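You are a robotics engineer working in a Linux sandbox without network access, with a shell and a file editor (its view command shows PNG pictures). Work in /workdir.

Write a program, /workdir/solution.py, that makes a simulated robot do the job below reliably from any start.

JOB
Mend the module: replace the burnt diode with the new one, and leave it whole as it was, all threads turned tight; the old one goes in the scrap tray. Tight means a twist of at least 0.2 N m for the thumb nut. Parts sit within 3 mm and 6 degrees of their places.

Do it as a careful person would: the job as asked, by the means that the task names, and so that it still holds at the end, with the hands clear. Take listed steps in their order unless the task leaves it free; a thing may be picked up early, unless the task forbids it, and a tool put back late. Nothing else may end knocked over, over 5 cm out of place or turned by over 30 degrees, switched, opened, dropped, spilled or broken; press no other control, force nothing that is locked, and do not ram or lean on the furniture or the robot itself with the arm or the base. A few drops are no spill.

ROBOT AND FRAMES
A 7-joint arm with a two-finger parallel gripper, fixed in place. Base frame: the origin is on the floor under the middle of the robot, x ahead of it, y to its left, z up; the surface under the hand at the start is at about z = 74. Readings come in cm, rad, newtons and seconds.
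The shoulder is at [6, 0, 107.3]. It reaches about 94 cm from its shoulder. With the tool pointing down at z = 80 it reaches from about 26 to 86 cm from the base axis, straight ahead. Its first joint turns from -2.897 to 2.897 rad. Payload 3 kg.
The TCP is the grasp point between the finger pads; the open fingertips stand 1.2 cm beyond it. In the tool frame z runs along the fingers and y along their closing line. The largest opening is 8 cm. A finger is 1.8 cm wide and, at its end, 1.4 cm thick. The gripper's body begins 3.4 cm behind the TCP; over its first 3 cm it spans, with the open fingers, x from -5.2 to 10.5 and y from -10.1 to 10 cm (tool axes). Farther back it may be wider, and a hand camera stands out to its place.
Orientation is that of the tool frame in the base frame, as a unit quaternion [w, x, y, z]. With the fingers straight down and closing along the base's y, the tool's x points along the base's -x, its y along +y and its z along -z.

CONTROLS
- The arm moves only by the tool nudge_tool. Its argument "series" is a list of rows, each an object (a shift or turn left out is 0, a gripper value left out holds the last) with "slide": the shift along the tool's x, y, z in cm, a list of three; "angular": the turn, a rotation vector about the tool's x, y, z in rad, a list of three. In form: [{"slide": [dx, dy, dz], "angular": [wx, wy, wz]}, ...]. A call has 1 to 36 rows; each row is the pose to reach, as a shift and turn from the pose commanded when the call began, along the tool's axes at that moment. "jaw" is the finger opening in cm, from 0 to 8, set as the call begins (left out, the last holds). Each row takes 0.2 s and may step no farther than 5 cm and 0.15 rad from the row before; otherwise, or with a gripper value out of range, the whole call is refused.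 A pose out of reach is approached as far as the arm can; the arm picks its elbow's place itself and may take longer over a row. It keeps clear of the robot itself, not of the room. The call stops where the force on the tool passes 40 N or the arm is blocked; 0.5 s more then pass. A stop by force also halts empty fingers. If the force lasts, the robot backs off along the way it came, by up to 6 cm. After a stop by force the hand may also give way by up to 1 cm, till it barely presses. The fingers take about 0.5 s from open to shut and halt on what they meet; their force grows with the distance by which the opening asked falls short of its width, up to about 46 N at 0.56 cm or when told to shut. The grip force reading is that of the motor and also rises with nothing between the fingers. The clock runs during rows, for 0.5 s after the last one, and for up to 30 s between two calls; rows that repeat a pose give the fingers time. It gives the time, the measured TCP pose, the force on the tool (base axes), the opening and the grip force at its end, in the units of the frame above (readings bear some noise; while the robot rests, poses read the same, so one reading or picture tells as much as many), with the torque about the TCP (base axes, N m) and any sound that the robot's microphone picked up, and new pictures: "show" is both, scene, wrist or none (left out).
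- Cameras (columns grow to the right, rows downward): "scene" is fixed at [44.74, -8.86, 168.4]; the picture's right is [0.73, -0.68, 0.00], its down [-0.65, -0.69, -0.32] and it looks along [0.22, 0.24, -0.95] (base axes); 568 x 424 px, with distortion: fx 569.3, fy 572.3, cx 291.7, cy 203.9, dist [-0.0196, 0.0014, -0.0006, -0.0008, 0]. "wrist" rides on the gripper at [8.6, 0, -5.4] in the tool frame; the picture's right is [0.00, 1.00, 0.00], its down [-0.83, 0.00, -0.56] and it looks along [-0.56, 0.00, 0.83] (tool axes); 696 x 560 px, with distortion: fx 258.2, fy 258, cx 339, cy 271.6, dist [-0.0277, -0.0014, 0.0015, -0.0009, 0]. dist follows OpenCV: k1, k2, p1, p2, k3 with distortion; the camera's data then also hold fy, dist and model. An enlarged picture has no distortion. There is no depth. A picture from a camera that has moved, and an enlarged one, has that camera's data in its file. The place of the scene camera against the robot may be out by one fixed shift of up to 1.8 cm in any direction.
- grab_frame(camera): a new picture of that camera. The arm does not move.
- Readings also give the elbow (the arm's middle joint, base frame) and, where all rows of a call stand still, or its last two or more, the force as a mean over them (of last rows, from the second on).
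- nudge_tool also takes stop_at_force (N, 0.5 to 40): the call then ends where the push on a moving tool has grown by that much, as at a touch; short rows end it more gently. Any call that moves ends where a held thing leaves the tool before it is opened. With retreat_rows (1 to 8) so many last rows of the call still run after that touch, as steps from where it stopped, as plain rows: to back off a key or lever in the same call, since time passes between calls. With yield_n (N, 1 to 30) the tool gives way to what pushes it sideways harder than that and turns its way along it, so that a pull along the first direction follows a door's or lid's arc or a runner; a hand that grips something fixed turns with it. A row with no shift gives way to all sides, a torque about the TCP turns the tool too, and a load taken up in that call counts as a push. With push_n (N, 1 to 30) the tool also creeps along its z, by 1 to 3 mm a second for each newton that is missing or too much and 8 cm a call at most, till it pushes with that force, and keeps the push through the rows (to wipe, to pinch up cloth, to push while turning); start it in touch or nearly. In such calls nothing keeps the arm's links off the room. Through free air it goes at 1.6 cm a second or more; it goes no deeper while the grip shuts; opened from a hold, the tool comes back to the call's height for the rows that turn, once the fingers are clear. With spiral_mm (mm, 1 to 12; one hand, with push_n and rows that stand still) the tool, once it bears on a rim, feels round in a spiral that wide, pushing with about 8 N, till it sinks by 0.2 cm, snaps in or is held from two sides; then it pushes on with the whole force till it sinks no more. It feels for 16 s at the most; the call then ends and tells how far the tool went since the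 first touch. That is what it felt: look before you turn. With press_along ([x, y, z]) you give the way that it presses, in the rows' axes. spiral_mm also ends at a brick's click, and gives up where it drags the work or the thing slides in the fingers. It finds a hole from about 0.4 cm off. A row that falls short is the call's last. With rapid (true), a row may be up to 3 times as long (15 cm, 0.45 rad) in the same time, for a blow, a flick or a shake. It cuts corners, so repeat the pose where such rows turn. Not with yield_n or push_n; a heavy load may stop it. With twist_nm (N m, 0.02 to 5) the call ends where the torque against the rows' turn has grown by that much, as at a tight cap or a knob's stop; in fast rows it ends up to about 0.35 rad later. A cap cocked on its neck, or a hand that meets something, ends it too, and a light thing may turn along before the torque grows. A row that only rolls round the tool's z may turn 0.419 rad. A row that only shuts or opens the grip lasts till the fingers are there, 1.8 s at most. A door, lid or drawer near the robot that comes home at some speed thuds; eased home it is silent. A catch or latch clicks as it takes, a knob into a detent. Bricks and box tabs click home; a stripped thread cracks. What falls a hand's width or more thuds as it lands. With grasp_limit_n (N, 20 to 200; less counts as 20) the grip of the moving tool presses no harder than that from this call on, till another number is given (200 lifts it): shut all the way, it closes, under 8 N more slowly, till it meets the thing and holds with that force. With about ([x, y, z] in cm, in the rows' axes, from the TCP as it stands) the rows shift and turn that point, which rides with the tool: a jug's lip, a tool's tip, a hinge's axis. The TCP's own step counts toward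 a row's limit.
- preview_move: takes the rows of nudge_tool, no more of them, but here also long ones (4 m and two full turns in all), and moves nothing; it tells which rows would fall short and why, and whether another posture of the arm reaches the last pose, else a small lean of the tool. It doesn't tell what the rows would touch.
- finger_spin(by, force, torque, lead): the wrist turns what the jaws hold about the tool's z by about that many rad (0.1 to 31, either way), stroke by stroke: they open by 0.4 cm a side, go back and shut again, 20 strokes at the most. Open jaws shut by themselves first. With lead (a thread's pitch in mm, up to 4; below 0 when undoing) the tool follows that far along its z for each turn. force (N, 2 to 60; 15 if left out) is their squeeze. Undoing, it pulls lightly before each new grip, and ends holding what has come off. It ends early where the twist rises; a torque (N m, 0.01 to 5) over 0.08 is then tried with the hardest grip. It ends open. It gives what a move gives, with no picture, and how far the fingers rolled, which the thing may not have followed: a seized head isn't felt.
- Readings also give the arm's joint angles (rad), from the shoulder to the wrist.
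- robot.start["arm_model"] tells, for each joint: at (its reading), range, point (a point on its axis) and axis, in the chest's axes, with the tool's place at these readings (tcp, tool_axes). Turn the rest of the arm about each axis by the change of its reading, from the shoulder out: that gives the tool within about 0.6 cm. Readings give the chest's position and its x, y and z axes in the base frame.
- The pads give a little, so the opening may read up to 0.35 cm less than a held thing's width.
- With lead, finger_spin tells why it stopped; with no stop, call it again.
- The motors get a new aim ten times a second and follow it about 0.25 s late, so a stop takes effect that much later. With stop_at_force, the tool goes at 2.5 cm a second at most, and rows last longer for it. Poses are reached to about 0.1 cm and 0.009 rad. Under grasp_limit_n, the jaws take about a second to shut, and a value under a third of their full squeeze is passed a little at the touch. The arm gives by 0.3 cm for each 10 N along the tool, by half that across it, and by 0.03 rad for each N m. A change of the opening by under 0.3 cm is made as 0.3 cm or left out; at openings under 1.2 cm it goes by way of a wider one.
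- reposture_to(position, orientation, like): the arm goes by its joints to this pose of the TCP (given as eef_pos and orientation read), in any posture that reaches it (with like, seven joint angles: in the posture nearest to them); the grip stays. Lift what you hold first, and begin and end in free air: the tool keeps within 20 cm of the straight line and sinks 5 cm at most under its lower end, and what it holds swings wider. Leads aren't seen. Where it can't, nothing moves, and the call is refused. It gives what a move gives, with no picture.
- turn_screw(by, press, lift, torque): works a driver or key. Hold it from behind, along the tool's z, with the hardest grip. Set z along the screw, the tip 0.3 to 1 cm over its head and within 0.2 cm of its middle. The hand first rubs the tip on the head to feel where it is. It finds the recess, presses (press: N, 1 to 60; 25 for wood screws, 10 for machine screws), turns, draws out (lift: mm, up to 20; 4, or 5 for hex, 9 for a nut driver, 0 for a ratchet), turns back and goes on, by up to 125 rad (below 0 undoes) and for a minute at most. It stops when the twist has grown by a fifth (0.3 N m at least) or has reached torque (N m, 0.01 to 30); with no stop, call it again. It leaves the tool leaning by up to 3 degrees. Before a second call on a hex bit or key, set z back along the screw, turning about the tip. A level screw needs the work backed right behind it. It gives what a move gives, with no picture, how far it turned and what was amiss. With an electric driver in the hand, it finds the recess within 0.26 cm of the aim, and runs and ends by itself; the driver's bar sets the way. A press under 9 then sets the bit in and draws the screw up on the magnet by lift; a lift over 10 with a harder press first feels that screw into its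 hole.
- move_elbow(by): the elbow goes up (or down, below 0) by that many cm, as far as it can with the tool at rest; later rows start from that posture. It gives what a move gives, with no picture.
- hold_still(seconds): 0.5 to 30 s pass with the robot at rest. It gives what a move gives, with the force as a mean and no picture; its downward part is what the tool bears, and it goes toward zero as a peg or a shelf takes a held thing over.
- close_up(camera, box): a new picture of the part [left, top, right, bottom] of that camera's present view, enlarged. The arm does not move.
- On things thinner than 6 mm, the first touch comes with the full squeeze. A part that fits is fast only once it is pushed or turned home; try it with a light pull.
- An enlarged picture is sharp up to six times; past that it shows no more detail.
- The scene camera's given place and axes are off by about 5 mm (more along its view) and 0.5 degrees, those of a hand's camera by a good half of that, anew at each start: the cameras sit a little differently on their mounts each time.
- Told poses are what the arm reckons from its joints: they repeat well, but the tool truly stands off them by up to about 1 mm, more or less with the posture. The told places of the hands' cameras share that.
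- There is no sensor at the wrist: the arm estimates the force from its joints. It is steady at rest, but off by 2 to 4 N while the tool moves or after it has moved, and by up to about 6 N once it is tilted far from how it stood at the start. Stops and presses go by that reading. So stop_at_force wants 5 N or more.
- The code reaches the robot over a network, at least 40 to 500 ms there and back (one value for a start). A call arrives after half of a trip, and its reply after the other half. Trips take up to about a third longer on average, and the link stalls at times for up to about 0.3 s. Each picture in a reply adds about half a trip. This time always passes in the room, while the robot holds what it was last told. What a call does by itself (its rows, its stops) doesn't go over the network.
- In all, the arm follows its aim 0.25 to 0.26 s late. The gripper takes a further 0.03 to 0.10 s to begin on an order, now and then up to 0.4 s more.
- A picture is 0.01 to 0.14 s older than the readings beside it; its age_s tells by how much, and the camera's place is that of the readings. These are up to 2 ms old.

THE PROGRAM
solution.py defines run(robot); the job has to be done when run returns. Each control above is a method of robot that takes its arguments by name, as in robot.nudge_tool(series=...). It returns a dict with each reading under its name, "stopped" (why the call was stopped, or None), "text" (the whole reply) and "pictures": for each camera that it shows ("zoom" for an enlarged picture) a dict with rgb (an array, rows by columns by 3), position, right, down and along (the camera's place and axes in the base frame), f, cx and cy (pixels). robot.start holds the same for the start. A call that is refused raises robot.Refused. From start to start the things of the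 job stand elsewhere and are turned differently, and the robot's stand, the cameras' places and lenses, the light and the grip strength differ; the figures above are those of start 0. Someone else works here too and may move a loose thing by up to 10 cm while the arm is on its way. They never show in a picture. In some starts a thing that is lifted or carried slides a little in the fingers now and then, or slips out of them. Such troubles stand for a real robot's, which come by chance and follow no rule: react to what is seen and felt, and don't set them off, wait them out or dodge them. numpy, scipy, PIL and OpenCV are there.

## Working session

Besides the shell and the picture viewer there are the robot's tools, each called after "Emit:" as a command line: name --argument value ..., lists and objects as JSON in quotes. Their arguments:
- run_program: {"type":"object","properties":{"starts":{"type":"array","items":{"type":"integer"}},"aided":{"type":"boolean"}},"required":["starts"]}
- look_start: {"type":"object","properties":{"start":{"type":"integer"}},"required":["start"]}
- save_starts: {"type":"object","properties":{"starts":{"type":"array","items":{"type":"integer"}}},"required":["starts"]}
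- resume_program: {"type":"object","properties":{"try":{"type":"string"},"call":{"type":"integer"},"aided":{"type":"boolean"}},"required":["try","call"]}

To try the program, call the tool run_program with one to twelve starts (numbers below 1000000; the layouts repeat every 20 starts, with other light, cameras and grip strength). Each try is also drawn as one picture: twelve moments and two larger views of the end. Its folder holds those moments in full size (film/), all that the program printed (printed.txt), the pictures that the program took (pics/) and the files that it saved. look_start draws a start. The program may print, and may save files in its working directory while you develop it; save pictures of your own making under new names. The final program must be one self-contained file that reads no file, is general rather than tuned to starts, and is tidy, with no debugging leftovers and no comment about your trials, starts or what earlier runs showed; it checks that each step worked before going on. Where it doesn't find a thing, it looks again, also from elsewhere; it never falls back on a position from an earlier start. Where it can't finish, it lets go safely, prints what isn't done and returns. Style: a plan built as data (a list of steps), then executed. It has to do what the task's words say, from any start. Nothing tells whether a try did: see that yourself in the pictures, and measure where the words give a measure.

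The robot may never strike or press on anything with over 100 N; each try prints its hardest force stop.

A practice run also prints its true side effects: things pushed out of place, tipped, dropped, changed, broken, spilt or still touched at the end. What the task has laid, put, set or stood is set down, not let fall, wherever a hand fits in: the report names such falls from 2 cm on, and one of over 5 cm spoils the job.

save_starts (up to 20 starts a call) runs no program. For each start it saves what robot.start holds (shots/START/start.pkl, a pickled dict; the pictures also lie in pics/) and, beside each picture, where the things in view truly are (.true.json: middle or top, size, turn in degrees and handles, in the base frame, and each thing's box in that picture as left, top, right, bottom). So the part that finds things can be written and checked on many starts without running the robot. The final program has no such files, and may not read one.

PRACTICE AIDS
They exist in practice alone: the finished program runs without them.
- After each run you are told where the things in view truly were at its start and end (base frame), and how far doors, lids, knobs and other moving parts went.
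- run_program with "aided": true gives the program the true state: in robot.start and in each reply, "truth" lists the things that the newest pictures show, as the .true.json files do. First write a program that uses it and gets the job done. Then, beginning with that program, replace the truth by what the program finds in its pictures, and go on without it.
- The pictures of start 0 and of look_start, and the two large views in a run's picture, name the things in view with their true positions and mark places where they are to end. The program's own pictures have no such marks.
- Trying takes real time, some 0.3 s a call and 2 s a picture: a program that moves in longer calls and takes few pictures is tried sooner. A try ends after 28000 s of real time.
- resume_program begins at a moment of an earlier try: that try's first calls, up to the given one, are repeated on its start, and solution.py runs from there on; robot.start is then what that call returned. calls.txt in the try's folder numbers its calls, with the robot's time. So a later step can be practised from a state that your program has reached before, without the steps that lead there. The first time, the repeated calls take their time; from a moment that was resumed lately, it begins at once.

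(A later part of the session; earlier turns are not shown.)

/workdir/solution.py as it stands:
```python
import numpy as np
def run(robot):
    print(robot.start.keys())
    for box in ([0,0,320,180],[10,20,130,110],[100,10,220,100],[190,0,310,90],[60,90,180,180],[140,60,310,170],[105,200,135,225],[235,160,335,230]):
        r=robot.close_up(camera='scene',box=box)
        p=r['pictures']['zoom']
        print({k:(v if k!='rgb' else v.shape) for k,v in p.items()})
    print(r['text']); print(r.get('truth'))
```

```bash
cd /workdir; ls runs/003_start13 runs/003_start13/pics; cat runs/003_start13/calls.txt; cat > dev/tile.py <<'E'
import sys, cv2, numpy as np
out=sys.argv[1]; cols=int(sys.argv[2]); sc=float(sys.argv[3]); fs=sys.argv[4:]
ims=[cv2.imread(f) for f in fs]
H=max(i.shape[0] for i in ims); W=max(i.shape[1] for i in ims)
rows=(len(ims)+cols-1)//cols
M=np.zeros((rows*H,cols*W,3),np.uint8)
for k,i in enumerate(ims):
    i=i.copy()
    cv2.putText(i,'/'.join(fs[k].split('/')[-3::2])[-32:],(3,16),0,0.5,(0,255,255),1)
    M[k//cols*H:k//cols*H+i.shape[0],k%cols*W:k%cols*W+i.shape[1]]=i
cv2.imwrite(out,cv2.resize(M,None,fx=sc,fy=sc,interpolation=cv2.INTER_AREA))
E
python3 dev/tile.py dev/t.png 3 1 runs/003_start13/pics/*zoom*.png
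```

```text
runs/003_start13:
calls.txt
film
film.png
pics
printed.txt
solution.py

runs/003_start13/pics:
000_scene.json
000_scene.png
000_wrist.json
000_wrist.png
001_zoom.json
001_zoom.png
002_zoom.json
002_zoom.png
003_zoom.json
003_zoom.png
004_zoom.json
004_zoom.png
005_zoom.json
005_zoom.png
006_zoom.json
006_zoom.png
007_zoom.json
007_zoom.png
008_zoom.json
008_zoom.png
1 0.1 s close_up
2 0.2 s close_up
3 0.4 s close_up
4 0.6 s close_up
5 0.7 s close_up
6 0.9 s close_up
7 1.0 s close_up
8 1.2 s close_up
```

View /workdir/dev/t.png

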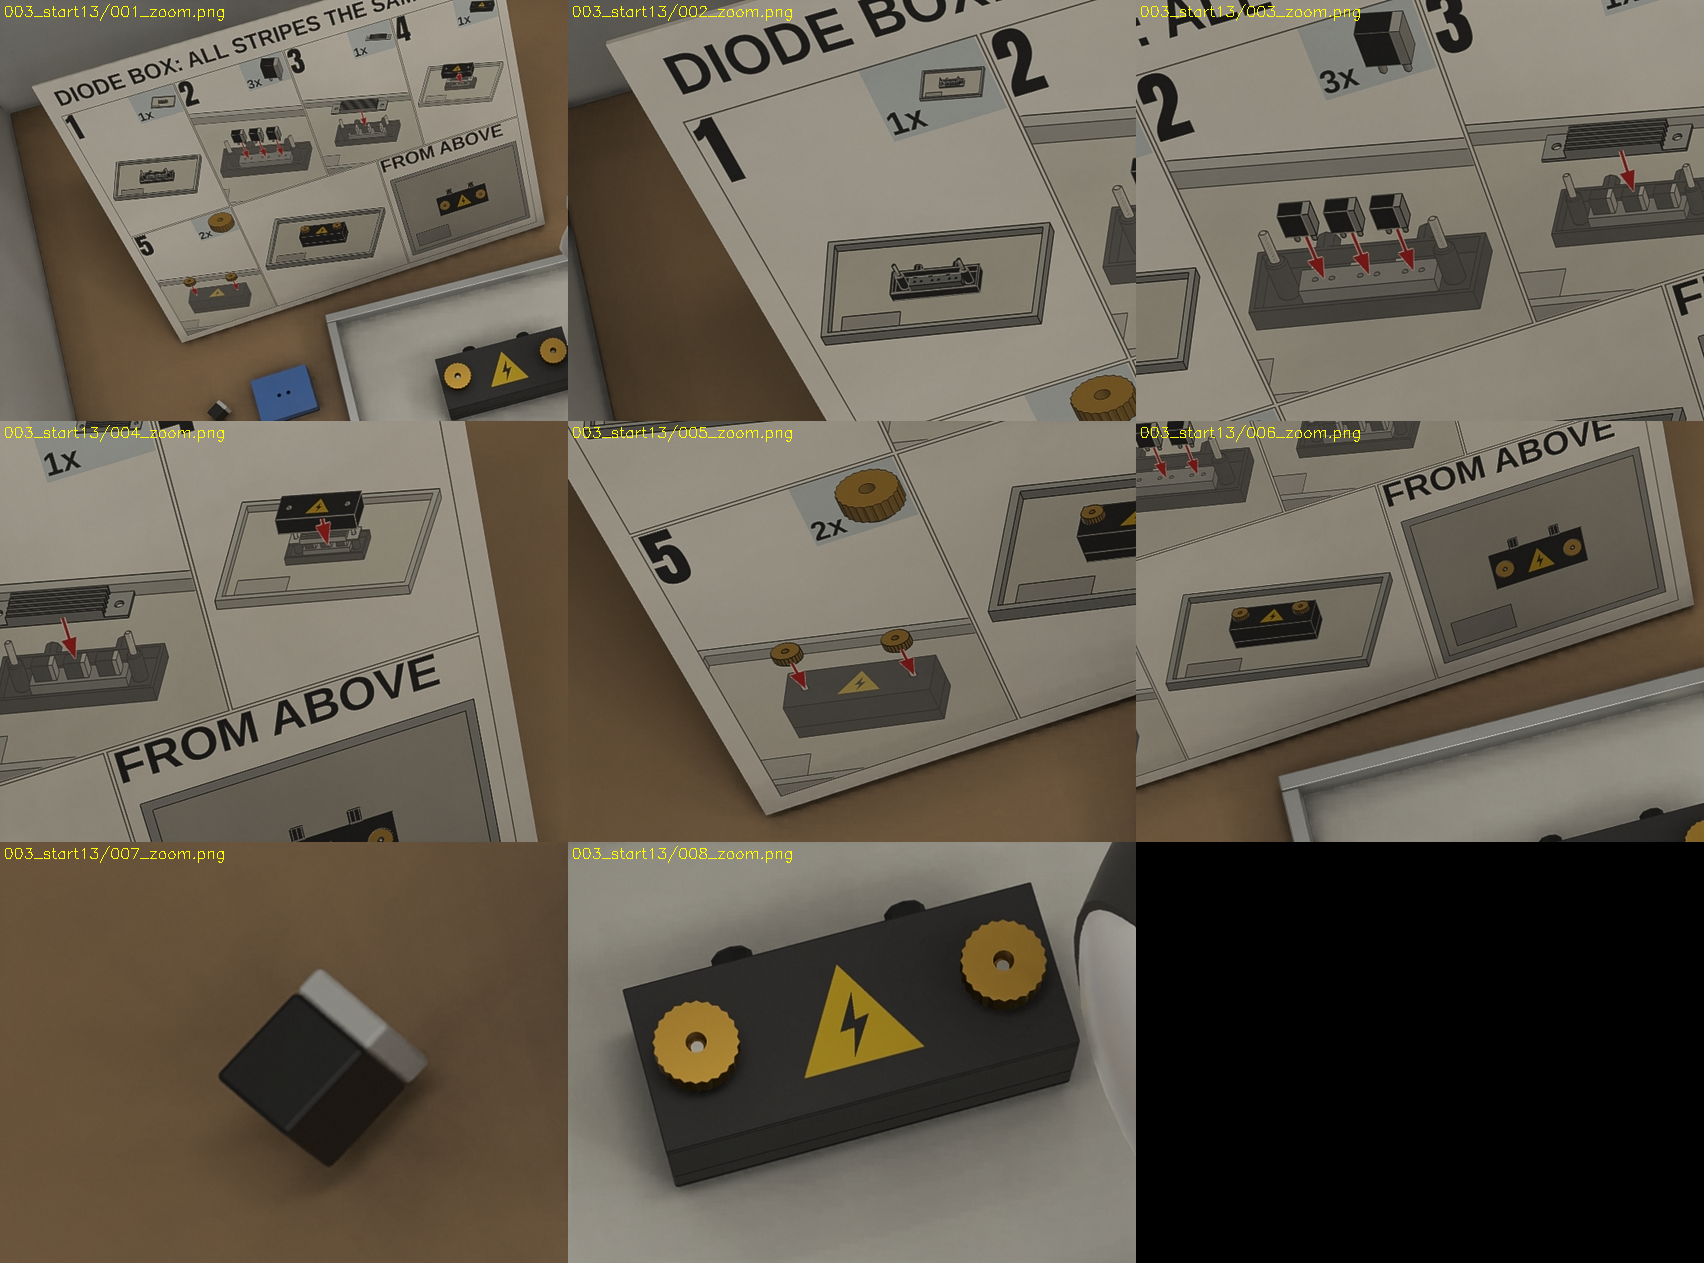

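```bash
cd /workdir; cat > dev/xlib.py <<'E'
import numpy as np, cv2, time, pickle
from scipy.spatial.transform import Rotation as Rot
np.set_printoptions(precision=3, suppress=True, linewidth=160)
def down(yaw):
    c,s=np.cos(yaw),np.sin(yaw)
    return np.array([[-c,-s,0],[-s,c,0],[0,0,-1.]])
class X:
    def __init__(s,robot):
        s.r=robot; s.take(robot.start); s.log=[]
    def take(s,rep):
        if 'eef_pos' in rep:
            s.last=rep; s.p=np.array(rep['eef_pos']); q=rep['orientation']; s.R=Rot.from_quat([q[1],q[2],q[3],q[0]]).as_matrix()
        if rep.get('truth'): s.truth=rep['truth']
        return rep
    def go(s,p=None,R=None,step=3.0,astep=0.12,hold=0,**kw):
        p=s.p if p is None else np.array(p,float); R=s.R if R is None else R
        d=s.R.T@(p-s.p); w=Rot.from_matrix(s.R.T@R).as_rotvec()
        n=int(max(1,np.ceil(np.linalg.norm(d)/step),np.ceil(np.linalg.norm(w)/astep)))
        if n+hold>36:
            f=30/n
            s.go(s.p+(p-s.p)*f,s.R@Rot.from_rotvec(w*f).as_matrix(),step*1.05,astep*1.05,**kw)
            return s.go(p,R,step,astep,hold,**kw)
        rows=[dict(slide=list(map(float,d*k/n)),angular=list(map(float,w*k/n))) for k in range(1,n+1)]
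        rows+=[rows[-1]]*hold
        rep=s.take(s.r.nudge_tool(series=rows,**kw))
        print('go',p,'err',s.p-p,Rot.from_matrix(R.T@s.R).as_rotvec(),'F',rep['wrist_force'],'T',rep['wrist_torque'],'w',rep['grip_width'],rep['finger_force'],'stop',rep['stopped'],'t',rep['clock'])
        return rep
    def jaw(s,w,n=1,**kw):
        rep=s.take(s.r.nudge_tool(series=[{}]*n,jaw=w,**kw))
        print('jaw',w,'p',s.p,'F',rep['wrist_force'],'T',rep['wrist_torque'],'w',rep['grip_width'],rep['finger_force'],'stop',rep['stopped'],'t',rep['clock'])
        return rep
    def things(s,name):
        return [t for t in s.truth if t['name']==name and 'centre' in t]
    def zoom(s,box,cam='wrist'):
        r=s.r.close_up(camera=cam,box=[int(b) for b in box]); s.take(r); return r['pictures']['zoom']
    def zoomat(s,P,half):
        c=s.p+s.R@np.array([8.6,0,-5.4]); A=np.array([[0,1,0],[-.829,0,-.559],[-.559,0,.829]])@s.R.T
        v=A@(np.array(P)-c); u=339+258*v[0]/v[2]; w=272+258*v[1]/v[2]; h=max(58,258*half/v[2])
        return s.zoom([max(0,u-h),max(0,w-h*.8),min(696,u+h),min(560,w+h*.8)])
E
cat > dev/e1.py <<'E'
def run(robot):
    x=X(robot)
    lid=x.things('diode box lid')[0]; nuts=[np.array(t['centre']) for t in x.things('thumb nut')]
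    dio=np.array(x.things('diode')[0]['centre'])
    C=np.array(lid['centre']); yaw=np.radians(lid['yaw'])+np.pi
    R=down(yaw)
    x.go([C[0]-5,C[1],98],down(0))
    r=x.go(C+[0,0,12],R,show='both'); print(r['text'])
    x.zoomat(C,9)
    n=nuts[0]
    r=x.go(n+[0,0,4],R,jaw=4,show='wrist')
    x.zoomat(n,3)
    r=x.go([n[0],n[1],80.95],R,step=1,show='wrist')
    x.zoomat(n,3)
    for k in range(4):
        r=x.take(robot.finger_spin(by=-12,force=25,lead=-1.0)); print(r['text'])
        x.take(robot.grab_frame(camera='wrist')); print(x.things('thumb nut'))
        x.zoomat(n,3)
        if r['grip_width']<2.8: break
E
cat dev/xlib.py dev/e1.py > solution.py
```

```text
(no output)
```

Emit:
run_program --starts '[0]' --aided true

```text
start 0: the program ran to its end; ended at 226 s after 19 calls; force stops 0; side effects: jb nut0 is still touched; picture: runs/004_start0/film.png
truly, at the start (base frame, cm): upturned module middle [63.1, 10.0, 77.1], turned -84.0 degrees; diode box lid middle [63.1, 10.0, 77.8], turned -84.0 degrees; diode middle [70.5, 41.1, 75.3], turned -135.0 degrees; thumb nut middle [62.6, 14.9, 80.1], turned -84.0 degrees; thumb nut middle [63.7, 5.0, 80.1], turned -84.0 degrees; scrap tray top [63.8, -17.2, 74.4], turned -90.0 degrees; scrap tray middle [63.8, -17.2, 75.4], turned -90.0 degrees
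truly, at the end (base frame, cm): upturned module middle [62.7, 10.0, 77.1], turned -82.0 degrees; heat sink middle [62.7, 10.0, 78.4], turned -82.0 degrees; diode box lid middle [62.7, 10.0, 77.8], turned -82.0 degrees; diode middle [70.5, 41.1, 75.3], turned -135.0 degrees; thumb nut middle [62.0, 14.9, 81.2], turned -135.0 degrees; thumb nut middle [63.4, 5.0, 80.1], turned -82.0 degrees; scrap tray top [63.8, -17.2, 74.4], turned -90.0 degrees; diode holder middle [65.8, 32.8, 74.8], turned -90.0 degrees; leaflet middle [93.7, 8.8, 87.3], turned -92.0 degrees; scrap tray middle [63.8, -17.2, 75.4], turned -90.0 degrees
0, 0.0], [0.0, 1.0, 0.0], [0.0, 0.0, 1.0]]
fingers rolled: -12.008
strokes: 6
[{'name': 'thumb nut', 'centre': [62.4, 15.0, 80.3], 'size': [2.7, 2.6, 1.5], 'yaw': -117.0, 'tilt': 0, 'foot_top_z': [79.6, 81.1]}, {'name': 'thumb nut', 'centre': [63.6, 5.1, 80.1], 'size': [2.7, 2.6, 1.5], 'yaw': -83.0, 'tilt': 0, 'foot_top_z': [79.4, 80.9]}]
clock: 123.7
eef_pos: [62.29, 15.04, 81.26]
orientation: [-0.003, 0.961, 0.276, 0.005]
wrist_force: [-0.8, 1.2, 0.2]
mean force: [-0.77, 1.18, 0.25]
wrist_torque: [0.08, -0.06, -0.04]
grip_width: 3.94
finger_force: 0.1
joint angles: [-0.428, 0.658, 0.677, 2.058, -0.675, 0.648, -2.997]
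elbow: [30.39, -5.4, 128.41]
chest position: [0.0, 0.02, 107.3]
chest axes: [[1.0, 0.0, 0.0], [0.0, 1.0, 0.0], [0.0, 0.0, 1.0]]
fingers rolled: -12.008
strokes: 5
[{'name': 'thumb nut', 'centre': [62.3, 15.0, 80.5], 'size': [2.7, 2.6, 1.5], 'yaw': -148.0, 'tilt': 0, 'foot_top_z': [79.8, 81.3]}, {'name': 'thumb nut', 'centre': [63.5, 5.1, 80.1], 'size': [2.7, 2.6, 1.5], 'yaw': -83.0, 'tilt': 0, 'foot_top_z': [79.4, 80.9]}]
clock: 182.9
eef_pos: [62.02, 14.96, 81.57]
orientation: [-0.009, 1.0, 0.007, -0.002]
wrist_force: [-0.8, 0.7, -1.5]
mean force: [-0.79, 0.73, -1.44]
wrist_torque: [-0.03, -0.07, -0.12]
grip_width: 3.94
finger_force: 0.1
joint angles: [-0.389, 0.625, 0.634, 2.072, -0.593, 0.63, -2.508]
elbow: [29.91, -4.51, 129.01]
chest position: [0.0, 0.02, 107.3]
chest axes: [[1.0, 0.0, 0.0], [0.0, 1.0, 0.0], [0.0, 0.0, 1.0]]
fingers rolled: -12.008
strokes: 5
[{'name': 'thumb nut', 'centre': [62.1, 14.9, 80.7], 'size': [2.7, 2.6, 1.5], 'yaw': -179.0, 'tilt': 0, 'foot_top_z': [80.0, 81.5]}, {'name': 'thumb nut', 'centre': [63.4, 5.0, 80.1], 'size': [2.7, 2.6, 1.5], 'yaw': -82.0, 'tilt': 0, 'foot_top_z': [79.4, 80.9]}]
clock: 225.6
eef_pos: [62.02, 14.93, 82.21]
orientation: [-0.01, 0.862, 0.506, -0.001]
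wrist_force: [-1.8, 1.2, -0.4]
wrist_torque: [0.08, -0.3, -0.18]
grip_width: 2.65
finger_force: 22.4
joint angles: [-0.564, 0.712, 0.826, 2.051, -0.773, 0.731, -3.447]
elbow: [30.31, -8.2, 127.5]
chest position: [0.0, 0.02, 107.3]
chest axes: [[1.0, 0.0, 0.0], [0.0, 1.0, 0.0], [0.0, 0.0, 1.0]]
fingers rolled: -7.348
strokes: 5
stopped: it has come off its thread and is still held
[{'name': 'thumb nut', 'centre': [62.0, 14.9, 81.2], 'size': [2.7, 2.6, 1.5], 'yaw': -135.0, 'tilt': 2, 'foot_top_z': [80.4, 82.1]}, {'name': 'thumb nut', 'centre': [63.4, 5.0, 80.1], 'size': [2.7, 2.6, 1.5], 'yaw': -82.0, 'tilt': 0, 'foot_top_z': [79.4, 80.9]}]
```

```bash
cd /workdir; d=$(ls -d runs/* | tail -1); cat $d/printed.txt; python3 dev/tile.py dev/t.png 3 0.8 $(ls $d/pics/*.png | tail -n +3 | head -9)
```

```text
go [58.1 10.  98. ] err [0.02 0.05 0.01] [0.002 0.002 0.   ] F [-0.9, -0.7, -0.3] T [0.25, -0.06, -0.04] w 8.0 0.1 stop None t 2.6
go [63.1 10.  89.8] err [ 0.   -0.06  0.05] [-0.004 -0.004 -0.003] F [-1.2, 0.2, -0.2] T [-0.06, -0.05, 0.06] w 8.0 0.1 stop None t 6.1
clock: 6.1
eef_pos: [63.1, 9.94, 89.85]
orientation: [0.0, 0.744, -0.668, -0.003]
wrist_force: [-1.2, 0.2, -0.2]
wrist_torque: [-0.06, -0.05, 0.06]
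grip_width: 8.0
finger_force: 0.1
joint angles: [0.269, 0.333, -0.098, 2.107, 0.058, 0.707, -1.546]
elbow: [23.69, 3.99, 134.5]
joints allow a turn about the tool's z of: [4.189, -2.269]
chest position: [0.0, 0.02, 107.3]
chest axes: [[1.0, 0.0, 0.0], [0.0, 1.0, 0.0], [0.0, 0.0, 1.0]]
go [62.6 14.9 84.1] err [0.08 0.05 0.  ] [0.003 0.003 0.001] F [-1.8, -2.2, 0.7] T [0.5, -0.09, -0.01] w 4.02 0.0 stop None t 7.7
go [62.6  14.9  80.95] err [-0.02  0.03 -0.04] [0.004 0.002 0.001] F [-0.2, 1.2, 0.7] T [-0.01, -0.03, -0.02] w 4.02 0.1 stop None t 9.4
clock: 72.2
eef_pos: [62.33, 15.02, 81.11]
orientation: [0.003, -0.533, 0.846, -0.003]
wrist_force: [-1.5, -0.5, 0.3]
mean force: [-1.42, -0.47, 0.29]
wrist_torque: [0.15, -0.19, -0.02]
grip_width: 3.94
finger_force: 0.1
joint angles: [0.145, 0.52, 0.112, 2.091, -0.119, 0.527, -0.78]
elbow: [28.5, 4.2, 130.6]
chest position: [0.0, 0.02, 107.3]
chest axes: [[1.0, 0.0, 0.0], [0.0, 1.0, 0.0], [0.0, 0.0, 1.0]]
fingers rolled: -12.008
strokes: 6
[{'name': 'thumb nut', 'centre': [62.4, 15.0, 80.3], 'size': [2.7, 2.6, 1.5], 'yaw': -117.0, 'tilt': 0, 'foot_top_z': [79.6, 81.1]}, {'name': 'thumb nut', 'centre': [63.6, 5.1, 80.1], 'size': [2.7, 2.6, 1.5], 'yaw': -83.0, 'tilt': 0, 'foot_top_z': [79.4, 80.9]}]
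clock: 123.7
eef_pos: [62.29, 15.04, 81.26]
orientation: [-0.003, 0.961, 0.276, 0.005]
wrist_force: [-0.8, 1.2, 0.2]
mean force: [-0.77, 1.18, 0.25]
wrist_torque: [0.08, -0.06, -0.04]
grip_width: 3.94
finger_force: 0.1
joint angles: [-0.428, 0.658, 0.677, 2.058, -0.675, 0.648, -2.997]
elbow: [30.39, -5.4, 128.41]
chest position: [0.0, 0.02, 107.3]
chest axes: [[1.0, 0.0, 0.0], [0.0, 1.0, 0.0], [0.0, 0.0, 1.0]]
fingers rolled: -12.008
strokes: 5
[{'name': 'thumb nut', 'centre': [62.3, 15.0, 80.5], 'size': [2.7, 2.6, 1.5], 'yaw': -148.0, 'tilt': 0, 'foot_top_z': [79.8, 81.3]}, {'name': 'thumb nut', 'centre': [63.5, 5.1, 80.1], 'size': [2.7, 2.6, 1.5], 'yaw': -83.0, 'tilt': 0, 'foot_top_z': [79.4, 80.9]}]
clock: 182.9
eef_pos: [62.02, 14.96, 81.57]
orientation: [-0.009, 1.0, 0.007, -0.002]
wrist_force: [-0.8, 0.7, -1.5]
mean force: [-0.79, 0.73, -1.44]
wrist_torque: [-0.03, -0.07, -0.12]
grip_width: 3.94
finger_force: 0.1
joint angles: [-0.389, 0.625, 0.634, 2.072, -0.593, 0.63, -2.508]
elbow: [29.91, -4.51, 129.01]
chest position: [0.0, 0.02, 107.3]
chest axes: [[1.0, 0.0, 0.0], [0.0, 1.0, 0.0], [0.0, 0.0, 1.0]]
fingers rolled: -12.008
strokes: 5
[{'name': 'thumb nut', 'centre': [62.1, 14.9, 80.7], 'size': [2.7, 2.6, 1.5], 'yaw': -179.0, 'tilt': 0, 'foot_top_z': [80.0, 81.5]}, {'name': 'thumb nut', 'centre': [63.4, 5.0, 80.1], 'size': [2.7, 2.6, 1.5], 'yaw': -82.0, 'tilt': 0, 'foot_top_z': [79.4, 80.9]}]
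clock: 225.6
eef_pos: [62.02, 14.93, 82.21]
orientation: [-0.01, 0.862, 0.506, -0.001]
wrist_force: [-1.8, 1.2, -0.4]
wrist_torque: [0.08, -0.3, -0.18]
grip_width: 2.65
finger_force: 22.4
joint angles: [-0.564, 0.712, 0.826, 2.051, -0.773, 0.731, -3.447]
elbow: [30.31, -8.2, 127.5]
chest position: [0.0, 0.02, 107.3]
chest axes: [[1.0, 0.0, 0.0], [0.0, 1.0, 0.0], [0.0, 0.0, 1.0]]
fingers rolled: -7.348
strokes: 5
stopped: it has come off its thread and is still held
[{'name': 'thumb nut', 'centre': [62.0, 14.9, 81.2], 'size': [2.7, 2.6, 1.5], 'yaw': -135.0, 'tilt': 2, 'foot_top_z': [80.4, 82.1]}, {'name': 'thumb nut', 'centre': [63.4, 5.0, 80.1], 'size': [2.7, 2.6, 1.5], 'yaw': -82.0, 'tilt': 0, 'foot_top_z': [79.4, 80.9]}]
```

View /workdir/dev/t.png

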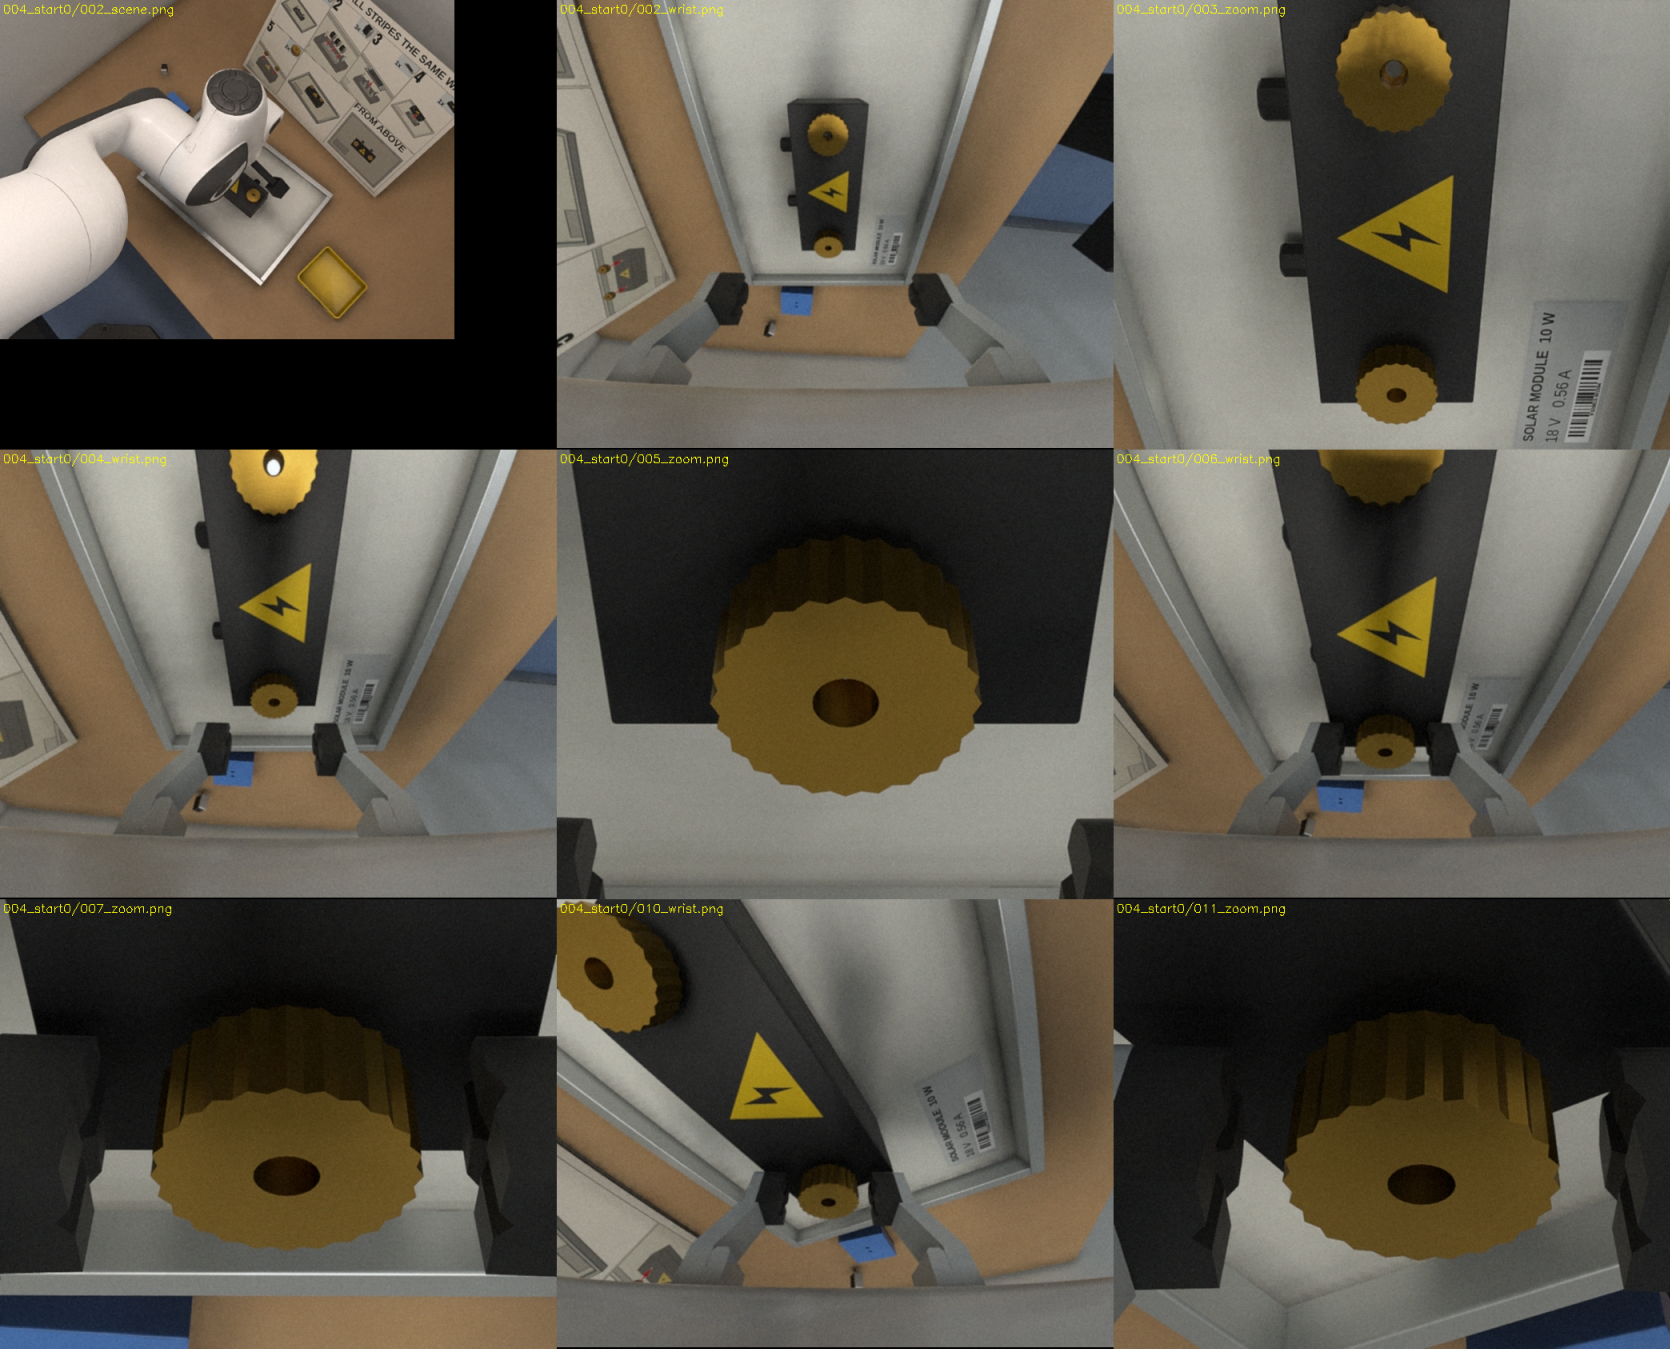

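```bash
cd /workdir; cat >> dev/xlib.py <<'E'
def rz(a): return Rot.from_rotvec([0,0,a]).as_matrix()
def roll(x,p,yaw_from,yaw_to,**kw):
    d=x.R.T@(np.array(p)-x.p); n=int(np.ceil(abs(yaw_to-yaw_from)/0.40)); rows=[]
    for k in range(1,n+1):
        w=Rot.from_matrix(x.R.T@down(yaw_from+(yaw_to-yaw_from)*k/n)).as_rotvec()
        rows.append(dict(slide=[0,0,0],angular=[0,0,float(-(yaw_to-yaw_from)*k/n)]))
    rep=x.take(x.r.nudge_tool(series=rows,**kw))
    print('roll err',x.p-p,Rot.from_matrix(down(yaw_to).T@x.R).as_rotvec(),'F',rep['wrist_force'],'T',rep['wrist_torque'],'w',rep['grip_width'],rep['finger_force'],'q',rep['joint angles'][2],rep['joint angles'][6],'stop',rep['stopped'],'t',rep['clock'])
    return rep
def look(x):
    r=x.take(x.r.grab_frame(camera='wrist'))
    for t in x.truth:
        if t['name'] not in('leaflet','scrap tray','diode holder'): print('   ',t['name'],t['centre'],t['size'],t['yaw'],t['tilt'],t['foot_top_z'])
    return r
E
cat > dev/e2.py <<'E'
def run(robot):
    x=X(robot)
    lid=x.things('diode box lid')[0]; nuts=[np.array(t['centre']) for t in x.things('thumb nut')]
    C=np.array(lid['centre']); my=np.radians(lid['yaw']); yaw=my+np.pi
    U=np.array([np.cos(my),np.sin(my),0]); V=np.array([-U[1],U[0],0]); Z=np.array([0,0,1.]); O=C*[1,1,0]
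    R=down(yaw)
    x.go([C[0]*.9,C[1]*.9,98],down(my+np.pi/2))
    for w in (8,6,4,2.5,1.2,0):
        x.jaw(w,n=3)
        x.zoom([339-58-w*13,315,339+58+w*13,425])
    x.jaw(4)
    for dy,h,du in ((0,12,0),(-90,10,0),(-180,10,0),(-90,5,0),(0,5,5)):
        x.go(O+du*U+(81+h)*Z,down(yaw+np.radians(dy)),show='wrist')
        x.zoomat(O+81*Z,8)
    for i,n in enumerate(nuts):
        y0=yaw-2.5; y1=y0+np.pi
        x.go(n+[0,0,4],down(y0),jaw=3.6)
        p=np.array([n[0],n[1],80.95])
        x.go(p,down(y0),step=1)
        for k in range(12):
            x.go(p,down(y0))
            x.jaw(2.3)
            p=p+[0,0,.05]
            roll(x,p,y0,y1)
            if k%4==0: look(x)
            x.jaw(3.6)
            roll(x,p,y1,y0)
        x.go(p,down(y0))
        r=x.take(robot.finger_spin(by=-12,force=25,lead=-1.0)); print(r['text'].split('chest axes')[1])
        look(x)
        x.go(x.p+[0,0,2.5],step=1)
        x.go(None,R,show='wrist'); x.zoomat(x.p,2.5)
        P=O+13*U+(i*8-4)*V
        x.go(P+x.p[2]*Z,R)
        x.go(P+78*Z,R)
        x.go(P+75*Z,R,stop_at_force=6,step=.25)
        x.jaw(4); x.go(P+86*Z,R); look(x)
    x.go(O+86*Z,R,jaw=7); look(x); x.zoomat(O+79*Z,8)
    C=np.array(x.things('diode box lid')[0]['centre'])*[1,1,0]
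    x.go(C+79*Z,R,step=1.5); x.jaw(0); x.go(C+84*Z,R,step=.5); look(x)
    P=O+40*U-3*V
    x.go(P+84*Z,R); x.go(P+78*Z,R); x.go(P+76*Z,R,stop_at_force=6,step=.25); x.jaw(7); x.go(P+86*Z,R); look(x)
    x.go(O+86*Z,R); look(x); x.zoomat(O+78*Z,8)
    hs=x.things('heat sink')[0]
    x.go(O+84*Z,down(yaw-np.pi/2)); look(x); x.zoomat(O+78*Z,8)
    x.go(O+84*Z,R,jaw=hs['size'][1]+1.2)
    C=np.array(hs['centre'])*[1,1,0]
    x.go(C+(hs['foot_top_z'][0]+1.2)*Z,R,step=1,stop_at_force=8); x.jaw(0); x.go(C+84*Z,R,step=.5); look(x)
    P=O+40*U+6*V
    x.go(P+84*Z,R); x.go(P+77*Z,R); x.go(P+74.5*Z,R,stop_at_force=6,step=.25); x.jaw(5); x.go(P+86*Z,R); look(x)
    x.go(O+86*Z,R); look(x); x.zoomat(O+77*Z,7)
    x.go(O+84*Z,down(yaw-np.pi/2)); look(x); x.zoomat(O+77*Z,7)
E
cat dev/xlib.py dev/e2.py > solution.py
```

```text
(no output)
```

Emit:
run_program --starts '[0,3]' --aided true

```text
start 0: the program ran to its end; ended at 338 s after 214 calls; force stops 0; side effects: none; picture: runs/005_start0/film.png
truly, at the start (base frame, cm): upturned module middle [63.1, 10.0, 77.1], turned -84.0 degrees; diode box lid middle [63.1, 10.0, 77.8], turned -84.0 degrees; diode middle [70.5, 41.1, 75.3], turned -135.0 degrees; thumb nut middle [62.6, 14.9, 80.1], turned -84.0 degrees; thumb nut middle [63.7, 5.0, 80.1], turned -84.0 degrees; scrap tray top [63.8, -17.2, 74.4], turned -90.0 degrees; scrap tray middle [63.8, -17.2, 75.4], turned -90.0 degrees
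truly, at the end (base frame, cm): upturned module middle [63.1, 10.0, 77.1], turned -84.0 degrees; heat sink middle [73.2, -29.2, 74.6], turned -84.0 degrees; diode box lid middle [64.3, -30.2, 75.6], turned -83.0 degrees; diode middle [62.8, 12.7, 76.5], turned -84.0 degrees; diode middle [70.5, 41.1, 75.3], turned -135.0 degrees; diode middle [63.4, 7.3, 76.5], turned -84.0 degrees; thumb nut middle [60.4, -3.3, 75.3], turned 60.0 degrees; thumb nut middle [68.4, -2.6, 75.3], turned 60.0 degrees; burnt diode middle [63.1, 10.0, 76.5], turned -84.0 degrees; scrap tray top [63.8, -17.2, 74.4], turned -90.0 degrees; diode holder middle [65.8, 32.8, 74.8], turned -90.0 degrees; scrap tray middle [63.8, -17.2, 75.4], turned -90.0 degrees; leaflet middle [93.7, 8.8, 87.3], turned -92.0 degrees
nded pose now lies on the row's line, as far along as the tool got t 327.2
jaw 5 p [ 73.25 -29.15  75.23] F [-2.4, 0.1, 0.6] T [0.19, -0.25, 0.04] w 5.03 0.0 stop None t 328.4
go [ 73.248 -29.154  86.   ] err [ 0.022 -0.016 -0.03 ] [0.001 0.001 0.003] F [-1.6, 1.4, 0.7] T [-0.16, -0.18, -0.09] w 5.03 0.0 stop None t 329.8
    upturned module [63.1, 10.0, 77.1] [34.0, 24.0, 6.3] -84.0 0 [74.0, 80.3]
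    heat sink [73.2, -29.2, 74.6] [12.0, 3.0, 1.2] -84.0 0 [74.0, 75.1]
    diode box lid [64.3, -30.2, 75.6] [13.6, 5.6, 3.2] -83.0 0 [74.0, 77.2]
    diode [62.8, 12.7, 76.5] [1.8, 1.2, 2.7] -84.0 0 [75.1, 77.8]
    diode [70.5, 41.1, 75.3] [1.8, 1.2, 2.7] -135.0 0 [74.0, 76.7]
    diode [63.4, 7.3, 76.5] [1.8, 1.2, 2.7] -84.0 0 [75.1, 77.8]
    thumb nut [60.4, -3.3, 75.3] [2.7, 2.6, 1.5] 60.0 0 [74.6, 76.1]
    thumb nut [68.4, -2.6, 75.3] [2.7, 2.6, 1.5] 60.0 0 [74.6, 76.1]
    burnt diode [63.1, 10.0, 76.5] [1.8, 1.2, 2.7] -84.0 0 [75.1, 77.8]
go [63.1 10.  86. ] err [-0.03  0.    0.18] [-0.003 -0.    -0.001] F [0.7, -1.1, 1.0] T [0.24, 0.06, 0.08] w 5.03 0.0 stop None t 333.5
    upturned module [63.1, 10.0, 77.1] [34.0, 24.0, 6.3] -84.0 0 [74.0, 80.3]
    heat sink [73.2, -29.2, 74.6] [12.0, 3.0, 1.2] -84.0 0 [74.0, 75.1]
    diode box lid [64.3, -30.2, 75.6] [13.6, 5.6, 3.2] -83.0 0 [74.0, 77.2]
    diode [62.8, 12.7, 76.5] [1.8, 1.2, 2.7] -84.0 0 [75.1, 77.8]
    diode [70.5, 41.1, 75.3] [1.8, 1.2, 2.7] -135.0 0 [74.0, 76.7]
    diode [63.4, 7.3, 76.5] [1.8, 1.2, 2.7] -84.0 0 [75.1, 77.8]
    thumb nut [60.4, -3.3, 75.3] [2.7, 2.6, 1.5] 60.0 0 [74.6, 76.1]
    thumb nut [68.4, -2.6, 75.3] [2.7, 2.6, 1.5] 60.0 0 [74.6, 76.1]
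    burnt diode [63.1, 10.0, 76.5] [1.8, 1.2, 2.7] -84.0 0 [75.1, 77.8]
go [63.1 10.  84. ] err [ 0.01 -0.06  0.04] [-0.008 -0.002  0.005] F [-0.9, 0.4, 1.5] T [0.05, -0.22, -0.04] w 5.03 0.0 stop None t 337.4
    upturned module [63.1, 10.0, 77.1] [34.0, 24.0, 6.3] -84.0 0 [74.0, 80.3]
    heat sink [73.2, -29.2, 74.6] [12.0, 3.0, 1.2] -84.0 0 [74.0, 75.1]
    diode box lid [64.3, -30.2, 75.6] [13.6, 5.6, 3.2] -83.0 0 [74.0, 77.2]
    diode [62.8, 12.7, 76.5] [1.8, 1.2, 2.7] -84.0 0 [75.1, 77.8]
    diode [70.5, 41.1, 75.3] [1.8, 1.2, 2.7] -135.0 0 [74.0, 76.7]
    diode [63.4, 7.3, 76.5] [1.8, 1.2, 2.7] -84.0 0 [75.1, 77.8]
    thumb nut [60.4, -3.3, 75.3] [2.7, 2.6, 1.5] 60.0 0 [74.6, 76.1]
    thumb nut [68.4, -2.6, 75.3] [2.7, 2.6, 1.5] 60.0 0 [74.6, 76.1]
    burnt diode [63.1, 10.0, 76.5] [1.8, 1.2, 2.7] -84.0 0 [75.1, 77.8]

start 3: the program ran to its end; ended at 346 s after 214 calls; force stops 0; side effects: none; picture: runs/005_start3/film.png
truly, at the start (base frame, cm): upturned module middle [38.8, 43.2, 77.1], turned -45.0 degrees; diode box lid middle [38.8, 43.2, 77.8], turned -45.0 degrees; diode middle [29.7, 72.5, 75.3], turned 159.0 degrees; thumb nut middle [35.2, 46.7, 80.1], turned -45.0 degrees; thumb nut middle [42.3, 39.7, 80.1], turned -45.0 degrees; scrap tray top [60.8, 29.4, 74.4], turned -45.0 degrees; scrap tray middle [60.8, 29.4, 75.4], turned -45.0 degrees
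truly, at the end (base frame, cm): upturned module middle [38.6, 43.2, 77.1], turned -44.0 degrees; heat sink middle [71.3, 19.1, 74.6], turned -44.0 degrees; diode box lid middle [65.0, 12.8, 75.6], turned -45.0 degrees; diode middle [36.7, 45.1, 76.5], turned -44.0 degrees; diode middle [29.7, 72.5, 75.3], turned 159.0 degrees; diode middle [40.6, 41.3, 76.5], turned -44.0 degrees; thumb nut middle [45.1, 31.1, 75.3], turned 99.0 degrees; thumb nut middle [50.8, 36.7, 75.3], turned 99.0 degrees; burnt diode middle [38.6, 43.2, 76.5], turned -44.0 degrees; scrap tray top [60.8, 29.4, 74.4], turned -45.0 degrees; scrap tray middle [60.8, 29.4, 75.4], turned -45.0 degrees; diode holder middle [26.8, 66.2, 74.8], turned -45.0 degrees; leaflet middle [65.5, 68.4, 87.3], turned -49.0 degrees
p stopped in row 9: the force on the tool changed by as much as was asked; the commanded pose now lies on the row's line, as far along as the tool got t 334.2
jaw 5 p [71.27 19.17 75.22] F [0.4, 0.1, -0.2] T [-0.03, 0.08, -0.05] w 5.04 0.1 stop None t 335.3
go [71.327 19.158 86.   ] err [-0.067  0.002 -0.01 ] [-0.001 -0.002 -0.001] F [-0.4, -2.8, -0.3] T [0.28, 0.06, -0.22] w 5.04 0.0 stop None t 336.9
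    upturned module [38.6, 43.2, 77.1] [34.0, 24.0, 6.3] -44.0 0 [74.0, 80.3]
    heat sink [71.3, 19.1, 74.6] [12.0, 3.0, 1.2] -44.0 0 [74.0, 75.1]
    diode box lid [65.0, 12.8, 75.6] [13.6, 5.6, 3.2] -45.0 0 [74.0, 77.2]
    diode [36.7, 45.1, 76.5] [1.8, 1.2, 2.7] -44.0 0 [75.1, 77.8]
    diode [29.7, 72.5, 75.3] [1.8, 1.2, 2.7] 159.0 0 [74.0, 76.7]
    diode [40.6, 41.3, 76.5] [1.8, 1.2, 2.7] -44.0 0 [75.1, 77.8]
    thumb nut [45.1, 31.1, 75.3] [2.7, 2.6, 1.5] 99.0 0 [74.6, 76.1]
    thumb nut [50.8, 36.7, 75.3] [2.7, 2.6, 1.5] 99.0 0 [74.6, 76.1]
    burnt diode [38.6, 43.2, 76.5] [1.8, 1.2, 2.7] -44.0 0 [75.1, 77.8]
go [38.8 43.2 86. ] err [ 0.02  0.03 -0.15] [0.002 0.004 0.   ] F [0.2, -1.4, 0.6] T [0.25, 0.03, -0.17] w 5.04 0.0 stop None t 340.8
    upturned module [38.6, 43.2, 77.1] [34.0, 24.0, 6.3] -44.0 0 [74.0, 80.3]
    heat sink [71.3, 19.1, 74.6] [12.0, 3.0, 1.2] -44.0 0 [74.0, 75.1]
    diode box lid [65.0, 12.8, 75.6] [13.6, 5.6, 3.2] -45.0 0 [74.0, 77.2]
    diode [36.7, 45.1, 76.5] [1.8, 1.2, 2.7] -44.0 0 [75.1, 77.8]
    diode [29.7, 72.5, 75.3] [1.8, 1.2, 2.7] 159.0 0 [74.0, 76.7]
    diode [40.6, 41.3, 76.5] [1.8, 1.2, 2.7] -44.0 0 [75.1, 77.8]
    thumb nut [45.1, 31.1, 75.3] [2.7, 2.6, 1.5] 99.0 0 [74.6, 76.1]
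    thumb nut [50.8, 36.7, 75.3] [2.7, 2.6, 1.5] 99.0 0 [74.6, 76.1]
    burnt diode [38.6, 43.2, 76.5] [1.8, 1.2, 2.7] -44.0 0 [75.1, 77.8]
go [38.8 43.2 84. ] err [0.06 0.04 0.  ] [-0.003  0.001  0.001] F [0.0, -0.7, 0.5] T [-0.05, -0.05, -0.1] w 5.04 0.1 stop None t 344.9
    upturned module [38.6, 43.2, 77.1] [34.0, 24.0, 6.3] -44.0 0 [74.0, 80.3]
    diode box lid [65.0, 12.8, 75.6] [13.6, 5.6, 3.2] -45.0 0 [74.0, 77.2]
    diode [36.7, 45.1, 76.5] [1.8, 1.2, 2.7] -44.0 0 [75.1, 77.8]
    diode [29.7, 72.5, 75.3] [1.8, 1.2, 2.7] 159.0 0 [74.0, 76.7]
    diode [40.6, 41.3, 76.5] [1.8, 1.2, 2.7] -44.0 0 [75.1, 77.8]
    thumb nut [45.1, 31.1, 75.3] [2.7, 2.6, 1.5] 99.0 0 [74.6, 76.1]
    thumb nut [50.8, 36.7, 75.3] [2.7, 2.6, 1.5] 99.0 0 [74.6, 76.1]
    burnt diode [38.6, 43.2, 76.5] [1.8, 1.2, 2.7] -44.0 0 [75.1, 77.8]
```

```bash
cd /workdir; ls runs; ls -l --time-style=full-iso runs/*/printed.txt
```

```text
002_start1
003_start13
004_start0
005_start0
005_start3
-rw-r--r-- 1 agent agent  3337 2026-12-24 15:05:14.759935362 +0000 runs/003_start13/printed.txt
-rw-r--r-- 1 agent agent  3835 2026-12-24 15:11:20.595950792 +0000 runs/004_start0/printed.txt
-rw-r--r-- 1 agent agent 31340 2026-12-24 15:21:47.139977219 +0000 runs/005_start0/printed.txt
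-rw-r--r-- 1 agent agent 31288 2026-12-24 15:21:10.223975662 +0000 runs/005_start3/printed.txt
```

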